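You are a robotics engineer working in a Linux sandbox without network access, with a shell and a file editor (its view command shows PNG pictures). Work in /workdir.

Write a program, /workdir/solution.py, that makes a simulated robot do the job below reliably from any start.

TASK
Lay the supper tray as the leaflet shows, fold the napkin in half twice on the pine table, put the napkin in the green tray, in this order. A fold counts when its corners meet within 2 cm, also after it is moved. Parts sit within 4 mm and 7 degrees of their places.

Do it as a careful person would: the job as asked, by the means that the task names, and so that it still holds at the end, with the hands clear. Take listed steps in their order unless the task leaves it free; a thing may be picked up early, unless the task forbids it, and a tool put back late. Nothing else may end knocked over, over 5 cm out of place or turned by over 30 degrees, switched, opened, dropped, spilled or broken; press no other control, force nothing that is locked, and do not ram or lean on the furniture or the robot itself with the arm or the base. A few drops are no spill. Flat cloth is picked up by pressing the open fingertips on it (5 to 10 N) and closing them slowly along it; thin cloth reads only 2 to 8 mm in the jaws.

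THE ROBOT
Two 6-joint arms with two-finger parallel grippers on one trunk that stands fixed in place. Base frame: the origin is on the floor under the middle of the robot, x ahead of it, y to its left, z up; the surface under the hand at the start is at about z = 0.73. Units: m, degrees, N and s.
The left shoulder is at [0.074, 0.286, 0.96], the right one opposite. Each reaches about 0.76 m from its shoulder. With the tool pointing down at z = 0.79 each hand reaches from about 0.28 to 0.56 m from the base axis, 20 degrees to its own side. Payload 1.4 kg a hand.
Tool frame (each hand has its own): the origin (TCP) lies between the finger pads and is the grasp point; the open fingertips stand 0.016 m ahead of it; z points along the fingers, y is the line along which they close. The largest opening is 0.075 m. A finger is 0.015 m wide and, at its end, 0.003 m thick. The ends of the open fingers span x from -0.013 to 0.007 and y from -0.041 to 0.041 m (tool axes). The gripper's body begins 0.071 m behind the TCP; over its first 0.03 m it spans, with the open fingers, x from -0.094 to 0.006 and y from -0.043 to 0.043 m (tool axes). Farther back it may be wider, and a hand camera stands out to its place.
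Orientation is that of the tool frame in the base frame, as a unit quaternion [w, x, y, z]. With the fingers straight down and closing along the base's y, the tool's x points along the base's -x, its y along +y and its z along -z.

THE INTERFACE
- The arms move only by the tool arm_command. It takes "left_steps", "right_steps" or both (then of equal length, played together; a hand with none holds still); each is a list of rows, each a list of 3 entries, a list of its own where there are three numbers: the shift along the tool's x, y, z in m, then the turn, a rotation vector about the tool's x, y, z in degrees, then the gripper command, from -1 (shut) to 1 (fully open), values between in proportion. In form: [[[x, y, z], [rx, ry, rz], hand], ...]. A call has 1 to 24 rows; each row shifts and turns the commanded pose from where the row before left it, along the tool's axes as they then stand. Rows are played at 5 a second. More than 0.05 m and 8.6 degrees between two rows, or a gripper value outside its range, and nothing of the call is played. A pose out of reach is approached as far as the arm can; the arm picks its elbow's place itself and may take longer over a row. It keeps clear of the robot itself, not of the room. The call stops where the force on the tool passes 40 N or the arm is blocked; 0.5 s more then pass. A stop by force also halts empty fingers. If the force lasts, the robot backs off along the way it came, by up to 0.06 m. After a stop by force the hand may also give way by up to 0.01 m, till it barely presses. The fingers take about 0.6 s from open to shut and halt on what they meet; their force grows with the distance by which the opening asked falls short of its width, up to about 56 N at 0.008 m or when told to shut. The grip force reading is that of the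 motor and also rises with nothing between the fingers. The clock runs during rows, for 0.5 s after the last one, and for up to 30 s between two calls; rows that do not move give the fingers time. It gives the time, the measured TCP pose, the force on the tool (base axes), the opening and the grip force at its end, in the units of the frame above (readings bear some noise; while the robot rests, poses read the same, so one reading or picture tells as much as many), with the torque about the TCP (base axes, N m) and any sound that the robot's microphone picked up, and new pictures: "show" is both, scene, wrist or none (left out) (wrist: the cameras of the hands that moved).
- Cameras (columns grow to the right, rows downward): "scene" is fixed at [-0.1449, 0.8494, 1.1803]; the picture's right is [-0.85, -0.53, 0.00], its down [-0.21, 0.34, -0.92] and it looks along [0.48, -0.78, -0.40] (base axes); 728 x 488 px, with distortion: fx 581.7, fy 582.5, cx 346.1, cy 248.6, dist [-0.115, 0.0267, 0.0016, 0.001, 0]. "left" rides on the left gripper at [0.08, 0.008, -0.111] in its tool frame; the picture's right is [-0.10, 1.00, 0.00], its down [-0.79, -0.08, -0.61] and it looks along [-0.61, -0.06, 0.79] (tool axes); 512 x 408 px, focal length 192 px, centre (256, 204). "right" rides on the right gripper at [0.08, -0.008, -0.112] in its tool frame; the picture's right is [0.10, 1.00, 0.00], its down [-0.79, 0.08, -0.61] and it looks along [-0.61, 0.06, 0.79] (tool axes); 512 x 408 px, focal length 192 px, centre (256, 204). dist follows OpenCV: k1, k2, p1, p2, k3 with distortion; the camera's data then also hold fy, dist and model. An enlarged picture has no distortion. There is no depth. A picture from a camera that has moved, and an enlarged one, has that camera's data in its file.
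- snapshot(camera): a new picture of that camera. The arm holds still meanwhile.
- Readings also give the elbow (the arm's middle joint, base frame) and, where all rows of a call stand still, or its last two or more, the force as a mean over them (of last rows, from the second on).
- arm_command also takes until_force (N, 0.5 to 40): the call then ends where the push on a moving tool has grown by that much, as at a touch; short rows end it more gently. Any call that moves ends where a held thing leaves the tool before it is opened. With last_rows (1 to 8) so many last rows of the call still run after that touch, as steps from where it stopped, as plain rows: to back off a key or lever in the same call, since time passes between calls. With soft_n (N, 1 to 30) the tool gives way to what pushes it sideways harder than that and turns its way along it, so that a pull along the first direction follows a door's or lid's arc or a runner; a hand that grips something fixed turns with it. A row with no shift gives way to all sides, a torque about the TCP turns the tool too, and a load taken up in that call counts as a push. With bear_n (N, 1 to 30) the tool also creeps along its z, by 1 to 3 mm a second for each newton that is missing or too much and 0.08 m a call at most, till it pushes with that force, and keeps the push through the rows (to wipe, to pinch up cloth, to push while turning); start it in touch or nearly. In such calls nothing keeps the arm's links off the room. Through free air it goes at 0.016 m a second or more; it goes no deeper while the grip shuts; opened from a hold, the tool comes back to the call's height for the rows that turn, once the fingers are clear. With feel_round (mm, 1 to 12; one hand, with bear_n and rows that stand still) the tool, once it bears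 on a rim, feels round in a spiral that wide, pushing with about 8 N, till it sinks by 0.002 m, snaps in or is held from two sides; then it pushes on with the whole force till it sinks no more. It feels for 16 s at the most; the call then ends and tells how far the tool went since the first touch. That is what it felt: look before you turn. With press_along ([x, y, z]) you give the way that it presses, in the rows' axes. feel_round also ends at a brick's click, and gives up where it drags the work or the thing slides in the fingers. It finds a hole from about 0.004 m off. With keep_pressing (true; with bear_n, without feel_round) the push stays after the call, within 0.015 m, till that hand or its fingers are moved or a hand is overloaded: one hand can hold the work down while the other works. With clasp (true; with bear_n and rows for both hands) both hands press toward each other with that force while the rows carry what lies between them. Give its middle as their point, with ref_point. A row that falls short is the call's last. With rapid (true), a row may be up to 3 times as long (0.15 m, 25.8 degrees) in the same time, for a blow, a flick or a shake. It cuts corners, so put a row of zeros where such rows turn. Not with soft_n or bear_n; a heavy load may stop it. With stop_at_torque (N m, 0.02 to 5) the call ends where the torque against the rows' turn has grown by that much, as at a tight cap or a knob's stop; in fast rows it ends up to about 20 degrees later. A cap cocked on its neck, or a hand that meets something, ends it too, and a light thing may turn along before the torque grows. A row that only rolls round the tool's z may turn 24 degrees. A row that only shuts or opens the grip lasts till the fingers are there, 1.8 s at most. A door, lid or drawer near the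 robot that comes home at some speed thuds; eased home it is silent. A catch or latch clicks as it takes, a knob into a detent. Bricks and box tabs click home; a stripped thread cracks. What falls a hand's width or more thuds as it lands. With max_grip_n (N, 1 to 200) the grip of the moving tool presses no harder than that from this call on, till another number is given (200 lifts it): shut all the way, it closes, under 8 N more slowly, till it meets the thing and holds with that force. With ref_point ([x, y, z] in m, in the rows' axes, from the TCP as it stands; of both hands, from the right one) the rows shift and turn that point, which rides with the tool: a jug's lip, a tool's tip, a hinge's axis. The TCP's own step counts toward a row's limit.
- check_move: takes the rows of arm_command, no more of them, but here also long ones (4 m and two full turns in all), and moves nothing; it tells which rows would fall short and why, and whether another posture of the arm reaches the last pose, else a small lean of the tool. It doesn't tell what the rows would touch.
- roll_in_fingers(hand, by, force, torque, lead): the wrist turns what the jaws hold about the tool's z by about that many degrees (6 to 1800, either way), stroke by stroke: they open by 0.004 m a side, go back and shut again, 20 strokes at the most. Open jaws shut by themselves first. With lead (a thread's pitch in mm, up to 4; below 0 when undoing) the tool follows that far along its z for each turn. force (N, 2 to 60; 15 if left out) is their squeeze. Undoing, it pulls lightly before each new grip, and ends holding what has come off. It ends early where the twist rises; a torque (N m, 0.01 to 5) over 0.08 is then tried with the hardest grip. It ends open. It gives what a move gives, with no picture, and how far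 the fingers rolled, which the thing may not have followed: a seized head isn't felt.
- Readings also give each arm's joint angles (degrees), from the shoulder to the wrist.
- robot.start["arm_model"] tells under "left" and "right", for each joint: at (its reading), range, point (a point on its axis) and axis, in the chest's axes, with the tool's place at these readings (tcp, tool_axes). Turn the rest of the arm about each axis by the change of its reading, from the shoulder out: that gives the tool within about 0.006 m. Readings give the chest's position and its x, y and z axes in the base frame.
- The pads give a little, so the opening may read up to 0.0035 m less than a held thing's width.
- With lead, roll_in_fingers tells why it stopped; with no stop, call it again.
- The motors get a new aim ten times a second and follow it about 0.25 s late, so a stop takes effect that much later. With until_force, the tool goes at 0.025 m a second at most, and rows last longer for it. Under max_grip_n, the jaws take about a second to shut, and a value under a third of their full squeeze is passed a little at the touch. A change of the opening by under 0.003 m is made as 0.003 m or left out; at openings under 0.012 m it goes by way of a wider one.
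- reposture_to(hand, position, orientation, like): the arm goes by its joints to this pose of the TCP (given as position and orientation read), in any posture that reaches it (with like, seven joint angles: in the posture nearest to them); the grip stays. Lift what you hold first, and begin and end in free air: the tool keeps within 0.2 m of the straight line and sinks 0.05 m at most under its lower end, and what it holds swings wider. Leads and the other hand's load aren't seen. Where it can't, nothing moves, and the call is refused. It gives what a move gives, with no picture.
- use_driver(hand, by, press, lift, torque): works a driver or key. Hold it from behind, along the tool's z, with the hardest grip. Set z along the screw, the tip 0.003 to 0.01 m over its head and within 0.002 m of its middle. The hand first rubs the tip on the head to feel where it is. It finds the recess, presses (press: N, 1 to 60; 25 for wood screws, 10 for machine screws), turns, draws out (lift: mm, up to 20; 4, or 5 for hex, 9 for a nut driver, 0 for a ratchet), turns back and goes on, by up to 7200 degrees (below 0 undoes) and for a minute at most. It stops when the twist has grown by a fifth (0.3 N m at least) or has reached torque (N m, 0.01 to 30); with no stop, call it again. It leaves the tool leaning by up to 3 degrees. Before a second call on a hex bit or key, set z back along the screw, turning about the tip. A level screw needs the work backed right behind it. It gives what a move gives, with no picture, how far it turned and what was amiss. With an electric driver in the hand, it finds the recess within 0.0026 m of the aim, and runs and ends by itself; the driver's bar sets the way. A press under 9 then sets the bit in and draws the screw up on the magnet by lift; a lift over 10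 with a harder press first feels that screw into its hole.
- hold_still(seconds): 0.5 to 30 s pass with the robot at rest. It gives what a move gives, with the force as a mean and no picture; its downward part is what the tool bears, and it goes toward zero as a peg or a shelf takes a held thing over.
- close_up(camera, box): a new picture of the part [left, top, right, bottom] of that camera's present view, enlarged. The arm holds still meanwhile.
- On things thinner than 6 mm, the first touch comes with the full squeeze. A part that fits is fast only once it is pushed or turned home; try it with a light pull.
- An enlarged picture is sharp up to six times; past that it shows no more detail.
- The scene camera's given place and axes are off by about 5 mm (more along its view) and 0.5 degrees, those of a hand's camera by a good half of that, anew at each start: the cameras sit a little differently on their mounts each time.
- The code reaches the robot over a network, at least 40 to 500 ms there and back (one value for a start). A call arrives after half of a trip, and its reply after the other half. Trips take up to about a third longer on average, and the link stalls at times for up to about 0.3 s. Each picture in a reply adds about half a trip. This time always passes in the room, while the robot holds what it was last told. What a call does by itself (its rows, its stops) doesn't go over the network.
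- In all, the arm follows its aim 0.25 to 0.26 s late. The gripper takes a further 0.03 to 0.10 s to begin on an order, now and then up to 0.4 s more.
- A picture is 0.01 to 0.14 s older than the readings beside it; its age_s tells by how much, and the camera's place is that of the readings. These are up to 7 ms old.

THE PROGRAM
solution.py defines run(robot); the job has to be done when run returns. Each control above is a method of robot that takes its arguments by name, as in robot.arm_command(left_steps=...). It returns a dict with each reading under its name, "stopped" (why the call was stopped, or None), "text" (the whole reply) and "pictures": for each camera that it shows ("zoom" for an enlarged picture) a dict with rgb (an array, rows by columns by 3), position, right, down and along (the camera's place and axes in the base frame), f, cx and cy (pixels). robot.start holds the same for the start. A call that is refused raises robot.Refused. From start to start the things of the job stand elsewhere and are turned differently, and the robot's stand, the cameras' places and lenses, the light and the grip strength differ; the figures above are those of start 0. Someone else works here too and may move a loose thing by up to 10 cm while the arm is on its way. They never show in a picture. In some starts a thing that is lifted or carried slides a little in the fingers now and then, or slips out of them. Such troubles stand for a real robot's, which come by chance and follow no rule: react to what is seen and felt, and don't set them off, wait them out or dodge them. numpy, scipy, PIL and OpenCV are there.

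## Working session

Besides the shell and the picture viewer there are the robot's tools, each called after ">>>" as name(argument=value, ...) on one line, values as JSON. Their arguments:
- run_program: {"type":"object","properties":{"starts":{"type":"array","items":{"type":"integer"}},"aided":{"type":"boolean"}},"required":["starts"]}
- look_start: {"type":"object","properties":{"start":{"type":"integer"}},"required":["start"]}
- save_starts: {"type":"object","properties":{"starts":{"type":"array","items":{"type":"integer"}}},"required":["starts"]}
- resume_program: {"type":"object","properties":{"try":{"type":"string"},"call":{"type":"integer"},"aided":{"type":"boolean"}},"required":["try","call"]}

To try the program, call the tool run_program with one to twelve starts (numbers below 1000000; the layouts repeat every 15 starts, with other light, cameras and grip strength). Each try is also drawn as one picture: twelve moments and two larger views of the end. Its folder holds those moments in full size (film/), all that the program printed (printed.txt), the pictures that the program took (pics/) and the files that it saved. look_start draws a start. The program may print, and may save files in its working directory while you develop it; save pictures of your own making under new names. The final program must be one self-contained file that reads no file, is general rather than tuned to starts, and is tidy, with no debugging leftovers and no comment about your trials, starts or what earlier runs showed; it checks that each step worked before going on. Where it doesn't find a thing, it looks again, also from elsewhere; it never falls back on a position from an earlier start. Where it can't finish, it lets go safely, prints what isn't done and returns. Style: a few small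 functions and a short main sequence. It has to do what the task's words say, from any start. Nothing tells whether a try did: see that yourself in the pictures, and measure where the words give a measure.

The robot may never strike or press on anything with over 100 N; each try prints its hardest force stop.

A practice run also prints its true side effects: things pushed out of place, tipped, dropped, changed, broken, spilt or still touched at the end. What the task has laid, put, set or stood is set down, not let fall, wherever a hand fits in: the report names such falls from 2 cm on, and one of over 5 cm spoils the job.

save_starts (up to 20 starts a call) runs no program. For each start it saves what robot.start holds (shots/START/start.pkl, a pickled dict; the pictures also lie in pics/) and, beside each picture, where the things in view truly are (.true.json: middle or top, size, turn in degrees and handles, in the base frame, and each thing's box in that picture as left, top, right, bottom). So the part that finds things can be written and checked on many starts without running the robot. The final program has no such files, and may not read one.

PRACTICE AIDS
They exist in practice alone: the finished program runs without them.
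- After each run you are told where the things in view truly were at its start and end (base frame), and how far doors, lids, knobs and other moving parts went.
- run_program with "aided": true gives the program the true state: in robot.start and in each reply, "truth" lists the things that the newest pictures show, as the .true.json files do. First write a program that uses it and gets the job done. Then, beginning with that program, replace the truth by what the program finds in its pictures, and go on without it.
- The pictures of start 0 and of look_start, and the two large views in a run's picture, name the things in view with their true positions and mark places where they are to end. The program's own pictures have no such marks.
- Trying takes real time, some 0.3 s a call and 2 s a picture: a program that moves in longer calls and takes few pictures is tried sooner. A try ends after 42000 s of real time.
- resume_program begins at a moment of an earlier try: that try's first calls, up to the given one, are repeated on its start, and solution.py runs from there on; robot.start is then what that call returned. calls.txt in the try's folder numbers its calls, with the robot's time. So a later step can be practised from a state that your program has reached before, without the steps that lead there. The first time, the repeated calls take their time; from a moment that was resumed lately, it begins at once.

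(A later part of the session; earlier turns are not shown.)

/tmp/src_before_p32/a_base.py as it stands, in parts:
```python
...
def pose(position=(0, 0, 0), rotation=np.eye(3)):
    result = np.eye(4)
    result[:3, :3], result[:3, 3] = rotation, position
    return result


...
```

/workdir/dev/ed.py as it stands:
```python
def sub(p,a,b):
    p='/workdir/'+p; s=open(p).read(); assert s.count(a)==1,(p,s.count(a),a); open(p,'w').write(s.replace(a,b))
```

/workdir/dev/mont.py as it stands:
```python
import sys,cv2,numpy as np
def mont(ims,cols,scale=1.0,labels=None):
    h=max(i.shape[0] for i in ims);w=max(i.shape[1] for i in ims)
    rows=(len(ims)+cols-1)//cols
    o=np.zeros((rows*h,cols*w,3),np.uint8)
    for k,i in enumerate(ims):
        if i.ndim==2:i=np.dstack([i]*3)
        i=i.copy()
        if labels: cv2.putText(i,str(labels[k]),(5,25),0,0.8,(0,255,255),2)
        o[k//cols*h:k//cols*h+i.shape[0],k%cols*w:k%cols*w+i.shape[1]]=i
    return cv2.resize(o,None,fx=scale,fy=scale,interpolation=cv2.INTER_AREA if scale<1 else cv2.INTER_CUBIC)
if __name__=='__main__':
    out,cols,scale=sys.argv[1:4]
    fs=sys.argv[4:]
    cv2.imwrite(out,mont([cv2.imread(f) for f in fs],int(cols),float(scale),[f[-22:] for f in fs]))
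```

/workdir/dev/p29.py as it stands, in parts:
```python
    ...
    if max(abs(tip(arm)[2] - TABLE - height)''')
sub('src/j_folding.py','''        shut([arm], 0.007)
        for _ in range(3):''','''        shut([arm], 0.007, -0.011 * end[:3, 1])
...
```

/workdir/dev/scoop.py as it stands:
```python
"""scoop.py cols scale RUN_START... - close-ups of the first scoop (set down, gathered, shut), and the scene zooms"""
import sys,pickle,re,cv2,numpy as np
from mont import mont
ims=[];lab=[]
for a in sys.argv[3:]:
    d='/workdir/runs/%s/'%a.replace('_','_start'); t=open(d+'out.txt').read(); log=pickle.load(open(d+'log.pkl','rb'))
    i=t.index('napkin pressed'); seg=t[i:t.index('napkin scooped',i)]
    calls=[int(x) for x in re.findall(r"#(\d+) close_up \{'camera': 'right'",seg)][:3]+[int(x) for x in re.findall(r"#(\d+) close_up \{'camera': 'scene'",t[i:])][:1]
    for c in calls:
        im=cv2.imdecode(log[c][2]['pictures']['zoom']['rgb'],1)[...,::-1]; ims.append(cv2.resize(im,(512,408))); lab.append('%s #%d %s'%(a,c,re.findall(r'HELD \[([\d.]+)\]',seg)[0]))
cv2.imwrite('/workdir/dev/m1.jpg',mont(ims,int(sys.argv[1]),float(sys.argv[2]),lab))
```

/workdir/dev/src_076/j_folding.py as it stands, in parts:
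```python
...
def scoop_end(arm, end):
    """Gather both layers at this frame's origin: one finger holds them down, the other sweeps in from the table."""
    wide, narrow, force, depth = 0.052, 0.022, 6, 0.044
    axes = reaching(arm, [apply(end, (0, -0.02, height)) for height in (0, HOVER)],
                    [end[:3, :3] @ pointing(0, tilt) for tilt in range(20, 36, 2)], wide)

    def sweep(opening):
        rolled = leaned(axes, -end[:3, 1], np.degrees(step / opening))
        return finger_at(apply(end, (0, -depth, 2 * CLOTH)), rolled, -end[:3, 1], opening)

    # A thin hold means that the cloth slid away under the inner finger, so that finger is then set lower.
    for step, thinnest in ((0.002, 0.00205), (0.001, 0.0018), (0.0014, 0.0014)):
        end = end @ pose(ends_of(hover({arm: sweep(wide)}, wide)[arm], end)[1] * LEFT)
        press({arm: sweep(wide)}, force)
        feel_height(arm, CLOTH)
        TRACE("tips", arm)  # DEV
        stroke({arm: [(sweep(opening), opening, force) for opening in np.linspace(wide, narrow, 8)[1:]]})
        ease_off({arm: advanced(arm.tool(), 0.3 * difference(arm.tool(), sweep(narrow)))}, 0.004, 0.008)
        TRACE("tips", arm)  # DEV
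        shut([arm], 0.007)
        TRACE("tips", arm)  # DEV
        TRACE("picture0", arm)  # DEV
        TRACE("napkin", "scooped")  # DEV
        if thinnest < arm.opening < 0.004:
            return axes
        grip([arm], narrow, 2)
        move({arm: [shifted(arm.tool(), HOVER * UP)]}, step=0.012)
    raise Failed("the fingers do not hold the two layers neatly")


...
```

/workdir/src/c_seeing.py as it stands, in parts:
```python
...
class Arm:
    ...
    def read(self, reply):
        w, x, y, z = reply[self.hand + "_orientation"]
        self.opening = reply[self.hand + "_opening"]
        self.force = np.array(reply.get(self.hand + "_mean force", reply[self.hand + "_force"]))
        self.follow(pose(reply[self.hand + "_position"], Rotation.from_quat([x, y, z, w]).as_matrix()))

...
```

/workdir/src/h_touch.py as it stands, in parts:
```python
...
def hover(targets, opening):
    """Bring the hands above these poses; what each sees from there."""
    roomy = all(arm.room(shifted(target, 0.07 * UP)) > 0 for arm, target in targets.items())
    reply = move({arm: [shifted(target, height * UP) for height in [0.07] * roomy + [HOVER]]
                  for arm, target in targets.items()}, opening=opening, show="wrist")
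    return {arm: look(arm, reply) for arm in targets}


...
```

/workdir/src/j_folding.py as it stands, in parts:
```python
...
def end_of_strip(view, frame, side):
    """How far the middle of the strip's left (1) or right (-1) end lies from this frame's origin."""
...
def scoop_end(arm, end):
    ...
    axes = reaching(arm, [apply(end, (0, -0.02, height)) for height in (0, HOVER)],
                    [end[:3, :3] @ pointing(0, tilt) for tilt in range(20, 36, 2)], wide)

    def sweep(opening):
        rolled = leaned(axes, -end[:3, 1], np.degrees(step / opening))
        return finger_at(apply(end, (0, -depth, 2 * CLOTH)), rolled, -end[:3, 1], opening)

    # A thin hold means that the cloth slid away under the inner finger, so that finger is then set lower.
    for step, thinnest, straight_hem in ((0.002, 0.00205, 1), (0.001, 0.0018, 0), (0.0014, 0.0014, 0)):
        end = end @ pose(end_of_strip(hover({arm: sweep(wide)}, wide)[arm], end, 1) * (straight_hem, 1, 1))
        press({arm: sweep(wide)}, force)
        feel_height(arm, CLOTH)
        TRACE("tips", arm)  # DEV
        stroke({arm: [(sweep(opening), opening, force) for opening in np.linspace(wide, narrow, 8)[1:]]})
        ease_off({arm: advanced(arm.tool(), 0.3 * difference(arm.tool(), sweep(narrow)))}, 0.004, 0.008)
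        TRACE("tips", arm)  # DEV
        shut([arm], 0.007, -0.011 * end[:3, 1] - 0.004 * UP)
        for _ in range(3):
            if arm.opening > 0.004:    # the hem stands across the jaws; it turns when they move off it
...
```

```bash
cd /workdir/dev; python3 - <<'E'
from ed import sub
sub('src/j_folding.py','''    for step, thinnest, straight_hem in ((0.002, 0.00205, 1), (0.001, 0.0018, 0), (0.0014, 0.0014, 0)):
        end = end @ pose(end_of_strip(hover({arm: sweep(wide)}, wide)[arm], end, 1) * (straight_hem, 1, 1))
''','''    for step, thinnest in ((0.002, 0.00205), (0.001, 0.0018), (0.0014, 0.0014)):
        end = end @ pose(end_of_strip(hover({arm: sweep(wide)}, wide)[arm], end, 1))
''')
E
cat > t170.py <<'E'
"""first scoop: what goes with trouble"""
import glob,re,sys,numpy as np
np.set_printoptions(linewidth=220,suppress=True,precision=1)
rows=[]
for f in sorted(glob.glob('/workdir/runs/*_start*/out.txt')):
    run=int(f.split('/')[-2][:3]); s=int(f.split('start')[1].split('/')[0])
    if run not in (98,100,105,106,115,122,125,126,127,133): continue
    t=open(f,errors='ignore').read()
    g=lambda k,t=t:[np.array(eval(x))*1e3 for x in re.findall(r'napkin %s (\[\[.*\]\])'%k,t)]
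    if not g('scooped'): continue
    a=g('pressed')[0]; y=(a[1]+a[2]-a[0]-a[3])[:2]; y/=np.linalg.norm(y); M=np.array([[y[1],-y[0]],y])
    i=t.index('napkin pressed'); seg=t[i:t.index('napkin scooped',i)]
    v=lambda k:np.array([float(x) for x in re.findall(r'-?\d+\.?\d*',re.findall(r'drift %s (.*)'%k,seg)[0])])
    p=v('press'); h=float(re.findall(r'HELD \[([\d.]+)\]',seg)[0]); kind='thin' if h<2.15 else 'jam' if h>4 else 'good'
    F=[np.array(eval(x)) for x in re.findall(r'F(\[.*?\])',seg)]; k=len(re.findall(r'F\[',seg[:seg.index('drift press')]))
    e=re.findall(r'NOTE end (-?\d+) (-?\d+)\n',seg)[0]
    rows.append((kind,s%15,'%d_%d'%(run,s),np.r_[h,p,F[k-1],F[k],((a[2]-a[1])[:2]@M.T),int(e[1]),a[1:3,0].mean()]))
print('hold | drift xyz rxyz | F press | F gather | c2-c1 x y | edge | x')
for kind in ('good','thin','jam'):
    R=np.array([r[3] for r in rows if r[0]==kind]); print(kind,len(R),R.mean(0)); print('   sd ',R.std(0))
for r in sorted(rows,key=lambda r:r[:2]):
    if r[0]!='good' or r[1]==4: print(r[0],'L%d'%r[1],r[2],r[3])
E
python3 t170.py | cut -c1-165
```

```text
hold | drift xyz rxyz | F press | F gather | c2-c1 x y | edge | x
good 59 [  2.6  -0.5   0.4   3.2   0.3   0.3   0.   -0.5  -0.9   8.1  -0.4   1.1   5.8  -2.3   5.9  -0.1 583. ]
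   sd  [ 0.3  1.5  1.9  1.1  0.3  0.3  0.2  2.1  1.7  1.2  1.8  1.4  1.1  2.5  1.8  2.5 28.7]
thin 13 [  1.7   1.1   0.6   3.4   0.3   0.1   0.   -0.1  -0.7   7.1  -0.8   0.6   5.9 -11.4   9.6   6.4 588.5]
   sd  [ 0.5  1.5  1.7  0.8  0.3  0.3  0.1  2.2  1.6  1.4  2.2  1.6  1.2 11.8  8.8  5.3 31.8]
jam 15 [  8.4   0.3  -0.4   3.3   0.3   0.2  -0.   -1.   -1.3   7.8  -0.1   1.1   5.6  -4.7   6.    1.4 589.2]
   sd  [ 1.6  1.7  1.1  1.   0.2  0.3  0.2  2.3  1.6  1.   1.9  1.2  0.8  3.4  2.   2.7 32.9]
good L4 98_364 [  2.6   2.8   0.7   4.4   0.7  -0.3  -0.    3.    1.4   6.6  -3.5  -1.8   4.7  -4.6   2.8   5.  606.5]
good L4 98_379 [  2.5   2.2  -0.3   3.6   0.5  -0.1  -0.2  -0.1  -1.    6.5  -1.3   0.2   5.3  -9.5   8.2   7.  596.5]
good L4 105_439 [  2.7   1.6  -1.8   3.4   0.4   0.4  -0.2  -3.4  -3.    9.9  -0.9   0.5   6.2  -1.    0.2   2.  603.5]
good L4 115_409 [  2.4   1.4   2.2   4.    0.7  -0.5   0.1  -0.4  -0.9   6.5  -1.9   0.6   3.1  -7.2   5.3   7.  606. ]
good L4 115_469 [  2.3   0.3  -1.    2.8   0.6   0.2  -0.2  -2.3  -3.5   7.5  -1.5  -0.8   5.4  -4.6   8.9   7.  610. ]
good L4 122_649 [  2.2  -0.4  -0.4   3.9   0.3   0.3  -0.1   1.6   0.5   8.    3.5   3.4   6.8  -0.9   6.3   4.  601. ]
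jam L1 105_436 [  9.2  -1.2  -0.6   3.7   0.1   0.4   0.1  -0.4  -0.4   9.2  -2.3  -0.7   6.5  -2.8   7.1  -1.  538.5]
jam L2 98_347 [  7.9   0.6  -2.    4.4  -0.   -0.   -0.2  -0.5  -0.7   6.8  -1.3   0.2   4.4  -8.2   7.   -1.  569.5]
jam L2 106_422 [  7.9  -0.5  -0.5   3.5   0.5   0.7  -0.2  -1.7  -2.1   6.1   2.2   2.4   6.3 -13.    8.   -1.  561. ]
jam L4 98_349 [  8.9   0.8   0.3   3.8   0.3   0.7  -0.    1.2   0.2   9.4   2.6   3.    6.6  -9.5   3.7   5.  610. ]
jam L4 115_544 [  8.7   2.6   0.4   3.6   0.7  -0.3  -0.3  -2.6  -2.3   8.5  -4.2  -0.9   5.2  -3.9   6.8   5.  610.5]
jam L4 115_604 [  8.3   1.5  -2.3   3.5   0.6   0.1  -0.1  -4.   -3.9   6.5  -1.1   1.2   4.1  -4.6   2.7   5.  610.5]
jam L4 133_709 [  4.2   2.7   0.    3.4   0.8  -0.2  -0.4  -2.8  -2.3   7.7   3.1   3.1   5.   -3.    0.5   6.  604.5]
jam L5 105_440 [  6.4   0.5  -2.6   2.4   0.2   0.4  -0.2   3.    1.5   8.5   0.2   1.1   5.3  -3.9   6.8   0.  624.5]
jam L7 105_442 [ 10.4   2.9  -0.4   2.5   0.3   0.1  -0.1  -0.1  -1.3   7.3   0.2   1.6   5.6   0.1   6.1  -1.  613.5]
jam L7 115_427 [ 10.1   0.6   0.    5.6   0.6  -0.    0.3   3.7   1.5   7.3   0.7   1.4   5.6  -4.2   5.7   2.  626.5]
jam L8 122_653 [  8.6   0.2  -0.5   4.6   0.1   0.3  -0.1  -0.9  -1.8   8.9  -0.1   1.    4.7  -2.    7.    1.  542. ]
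jam L9 122_654 [  7.7  -3.5   0.5   2.5   0.1   0.4   0.2  -3.5  -3.4   7.3  -1.4   0.6   6.5  -7.8   7.5   3.  622.5]
jam L9 133_714 [  7.    0.2  -0.9   1.2   0.1  -0.1  -0.1  -2.5  -2.5   7.3  -1.9  -0.2   6.7  -3.8   6.8   1.  613.5]
jam L13 105_433 [ 10.5  -1.1   0.4   2.3   0.1   0.5   0.3  -3.7  -2.5   8.7   1.2   1.1   5.3  -1.2   7.   -1.  545.5]
jam L13 106_433 [  9.5  -1.6   1.5   3.    0.3   0.3   0.1   0.2   0.2   7.4   0.1   1.6   6.1  -2.    7.   -2.  546. ]
thin L2 105_422 [  1.9   0.6  -0.8   3.1   0.5   0.3  -0.   -2.5  -3.6   6.9   0.1   1.2   6.2 -32.6  15.7  11.  542.5]
thin L2 125_677 [  1.9   1.7  -0.7   4.    0.2   0.3   0.   -2.7  -2.5   7.3  -3.8  -1.8   5.8 -21.3  17.    7.  549. ]
thin L3 98_348 [  2.1  -0.2   1.3   3.8   0.3   0.2   0.1   0.3   0.1   9.4   1.    1.5   6.6 -11.1  13.8   1.  523. ]
thin L4 106_409 [  1.9   3.8   3.7   4.    0.5  -0.3   0.2   2.4   0.8   7.9  -1.1   0.1   5.1  -6.1   0.2   3.  608. ]
thin L4 115_529 [  0.    1.2   1.2   4.2   0.3   0.   -0.    1.4   1.1   4.4  -0.6  -0.7   3.7  -2.7   2.4   5.  616.5]
thin L4 115_619 [  1.8   0.5   2.4   4.3   0.4  -0.1   0.1  -0.4  -0.2   7.1  -4.8  -2.    5.4  -2.6   2.5   6.  611.5]
thin L4 115_634 [  1.6   0.7   2.4   3.9   0.9   0.1  -0.   -0.5  -1.4   6.7  -2.    0.6   4.8  -3.8   1.7   5.  611. ]
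thin L4 122_664 [  1.8   4.4  -2.1   2.9   0.7  -0.3  -0.4  -1.7  -2.4   4.9  -1.5   1.2   4.4  -3.6   4.4   5.  614. ]
thin L4 133_724 [  2.    2.3   1.5   1.6   0.2   0.3   0.1   1.5   1.    5.7   0.1   1.    7.4  -1.4   3.3   2.  608. ]
thin L7 100_397 [  1.9   1.2   0.9   4.1   0.3  -0.1  -0.    3.3   1.3   8.    1.    1.5   6.3  -1.4   4.2   1.  624. ]
thin L10 115_400 [  1.5   0.4   0.3   2.4   0.1  -0.1   0.1   1.2   0.    8.7   1.9   3.1   6.5 -33.7  29.5  20.  567.5]
thin L10 122_655 [  2.   -0.7  -1.9   2.8  -0.4   0.7   0.2   0.9   0.1   7.    2.7   2.9   6.6 -25.3  22.   14.  577. ]
thin L10 133_700 [  2.1  -1.1  -0.5   3.2  -0.1   0.5   0.1  -4.5  -2.9   7.8  -3.5  -1.2   8.   -2.4   8.6   3.  598. ]
```

```bash
cd /workdir/dev; cat >> t170.py <<'E'
print()
for L in range(15):
    R=np.array([r[3] for r in rows if r[1]==L]); print('L%-2d'%L,len(R),R[:,1:].mean(0),''.join(r[0][0] for r in rows if r[1]==L))
E
python3 t170.py | tail -15 | cut -c1-150
```

```text
L0  2 [ -0.5   1.9   2.    0.2   0.1   0.1  -2.   -1.9   7.8  -0.2   2.1   5.7   0.9   5.9  -1.5 585.2] gg
L1  2 [ -1.2   0.6   3.6   0.2   0.4   0.1   0.1  -0.9   9.1  -0.6   0.8   6.2  -4.1   7.7  -1.5 534.2] gj
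L2  16 [ -0.8   0.9   4.1   0.4   0.3   0.1  -0.7  -0.9   8.3  -1.1   0.6   6.   -7.2   6.7  -0.2 570.5] jgtgjggtgggggggg
L3  2 [  0.    1.3   3.6   0.4   0.2  -0.1   0.1   1.1   8.7   0.4   1.6   5.8  -7.6  10.4  -0.5 533.5] tg
L4  16 [  1.8   0.4   3.6   0.5  -0.   -0.1  -0.4  -1.    7.1  -0.9   0.5   5.2  -4.3   3.7   4.9 608. ] jgggtggtjjttgtjt
L5  5 [  0.1  -1.4   2.5   0.1   0.2  -0.    0.   -0.4   7.9  -1.1   0.5   6.   -1.8   7.    0.8 624.1] ggjgg
L6  4 [ -0.4   0.    3.    0.5   0.3  -0.   -0.    0.    7.6   0.7   1.4   5.6  -1.    6.6  -0.5 570.8] gggg
L7  10 [  0.1  -0.6   3.8   0.3   0.2  -0.    0.9  -0.4   8.2   0.4   1.6   5.5  -2.5   5.3   0.6 620. ] tgjggggjgg
L8  4 [ -0.9   0.5   4.4   0.1   0.4   0.   -0.3  -0.9   8.8  -0.9   0.6   5.9  -1.2   6.    0.5 542.9] gggj
L9  5 [ -0.8  -0.2   2.6   0.2   0.2   0.   -1.   -1.6   8.2  -1.3   0.8   6.1  -3.7   6.7   1.4 619.2] ggjgj
L10 9 [ -0.2  -1.5   2.2  -0.1   0.3  -0.1  -1.4  -1.7   7.5   0.2   1.6   6.5  -6.7  11.2   4.9 587.9] ggggtttgg
L11 2 [ -0.3   3.    3.5   0.7   0.3   0.   -1.6  -0.9   8.1  -0.9   1.1   5.3  -2.4   4.5  -2.5 541.8] gg
L12 3 [ -2.6   2.    1.5   0.3   0.6   0.3  -1.5  -1.9   6.7  -0.4   1.1   6.2  -1.6   6.4  -3.  541.2] ggg
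L13 5 [ -0.7   1.2   3.    0.3   0.3   0.1  -1.1  -0.8   7.8   1.    1.7   6.1  -2.3   6.8  -2.  542.4] gjjgg
L14 2 [ -0.2   0.9   1.8   0.6   0.2   0.1  -1.5  -1.    7.8  -0.2   1.9   4.8  -3.5   6.3  -3.  572.5] gg
```

```bash
cd /workdir/dev; sed -i "s/\[:3\]+\[int(x) for x in re.findall(r\"#(\\\\d+) close_up \\\\{'camera': 'scene'\",t\[i:\])\]\[:1\]/[:3]/" scoop.py; grep -n "calls=" scoop.py | cut -c1-140; python3 scoop.py 6 0.52 115_529 115_619 115_634 122_664 133_709 115_544 115_604 122_649
```

```text
8:    calls=[int(x) for x in re.findall(r"#(\d+) close_up \{'camera': 'right'",seg)][:3]
```

View /workdir/dev/m1.jpg

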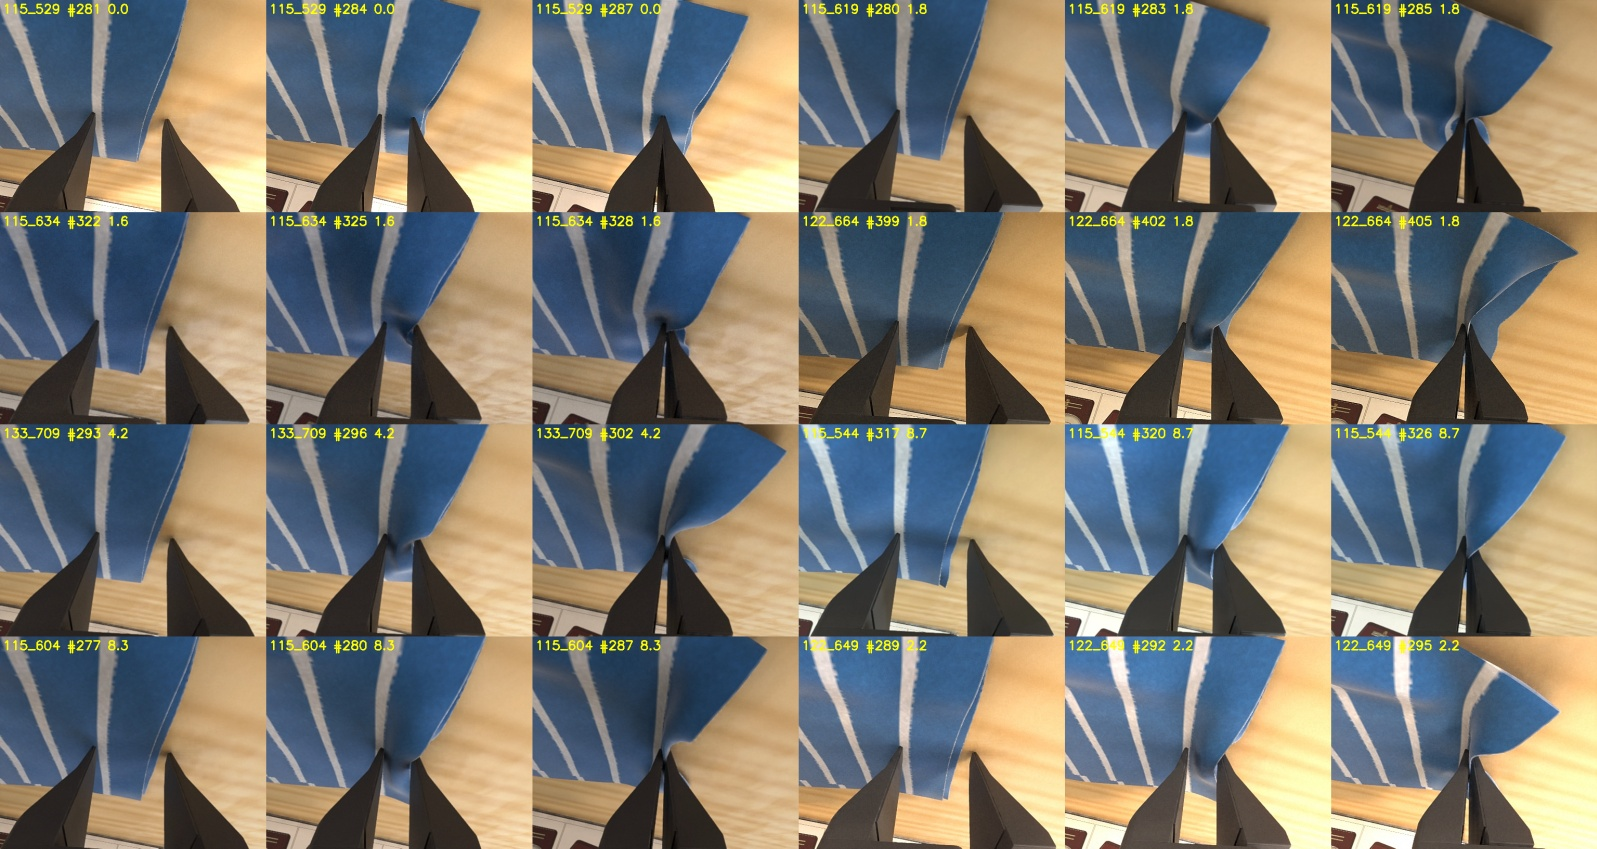

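```bash
cd /workdir; ls dev | tail -80; wc -l src/*
```

```text
t26.py
t27.py
t28.py
t29.py
t3.py
t30.py
t31.py
t32.py
t33.py
t34.py
t35.py
t36.py
t37.py
t38.py
t39.py
t4.py
t40.py
t41.py
t42.py
t43.py
t44.py
t45.py
t46.py
t47.py
t48.py
t49.py
t5.py
t50.py
t6.py
t60.py
t61.py
t62.py
t63.py
t64.py
t65.py
t66.py
t67.py
t68.py
t69.py
t7.py
t70.py
t71.py
t72.py
t73.py
t74.py
t75.py
t76.py
t77.py
t78.py
t79.py
t8.py
t80.py
t81.py
t82.py
t83.py
t84.py
t85.py
t86.py
t87.py
t88.py
t9.py
t90.py
t91.py
t92.py
t93.py
t94.py
t95.py
t96.py
t97.py
t98.py
t99.py
tips.py
top.py
tr.py
v.py
v45.py
v47.py
v48.py
worst.py
x.sh
   190 src/a_base.py
   148 src/b_models.py
   307 src/c_seeing.py
   103 src/d_moving.py
   107 src/e_survey.py
   194 src/f_finding.py
   183 src/g_laying.py
   126 src/h_touch.py
   186 src/i_napkin.py
   393 src/j_folding.py
    70 src/k_main.py
  2007 total
```

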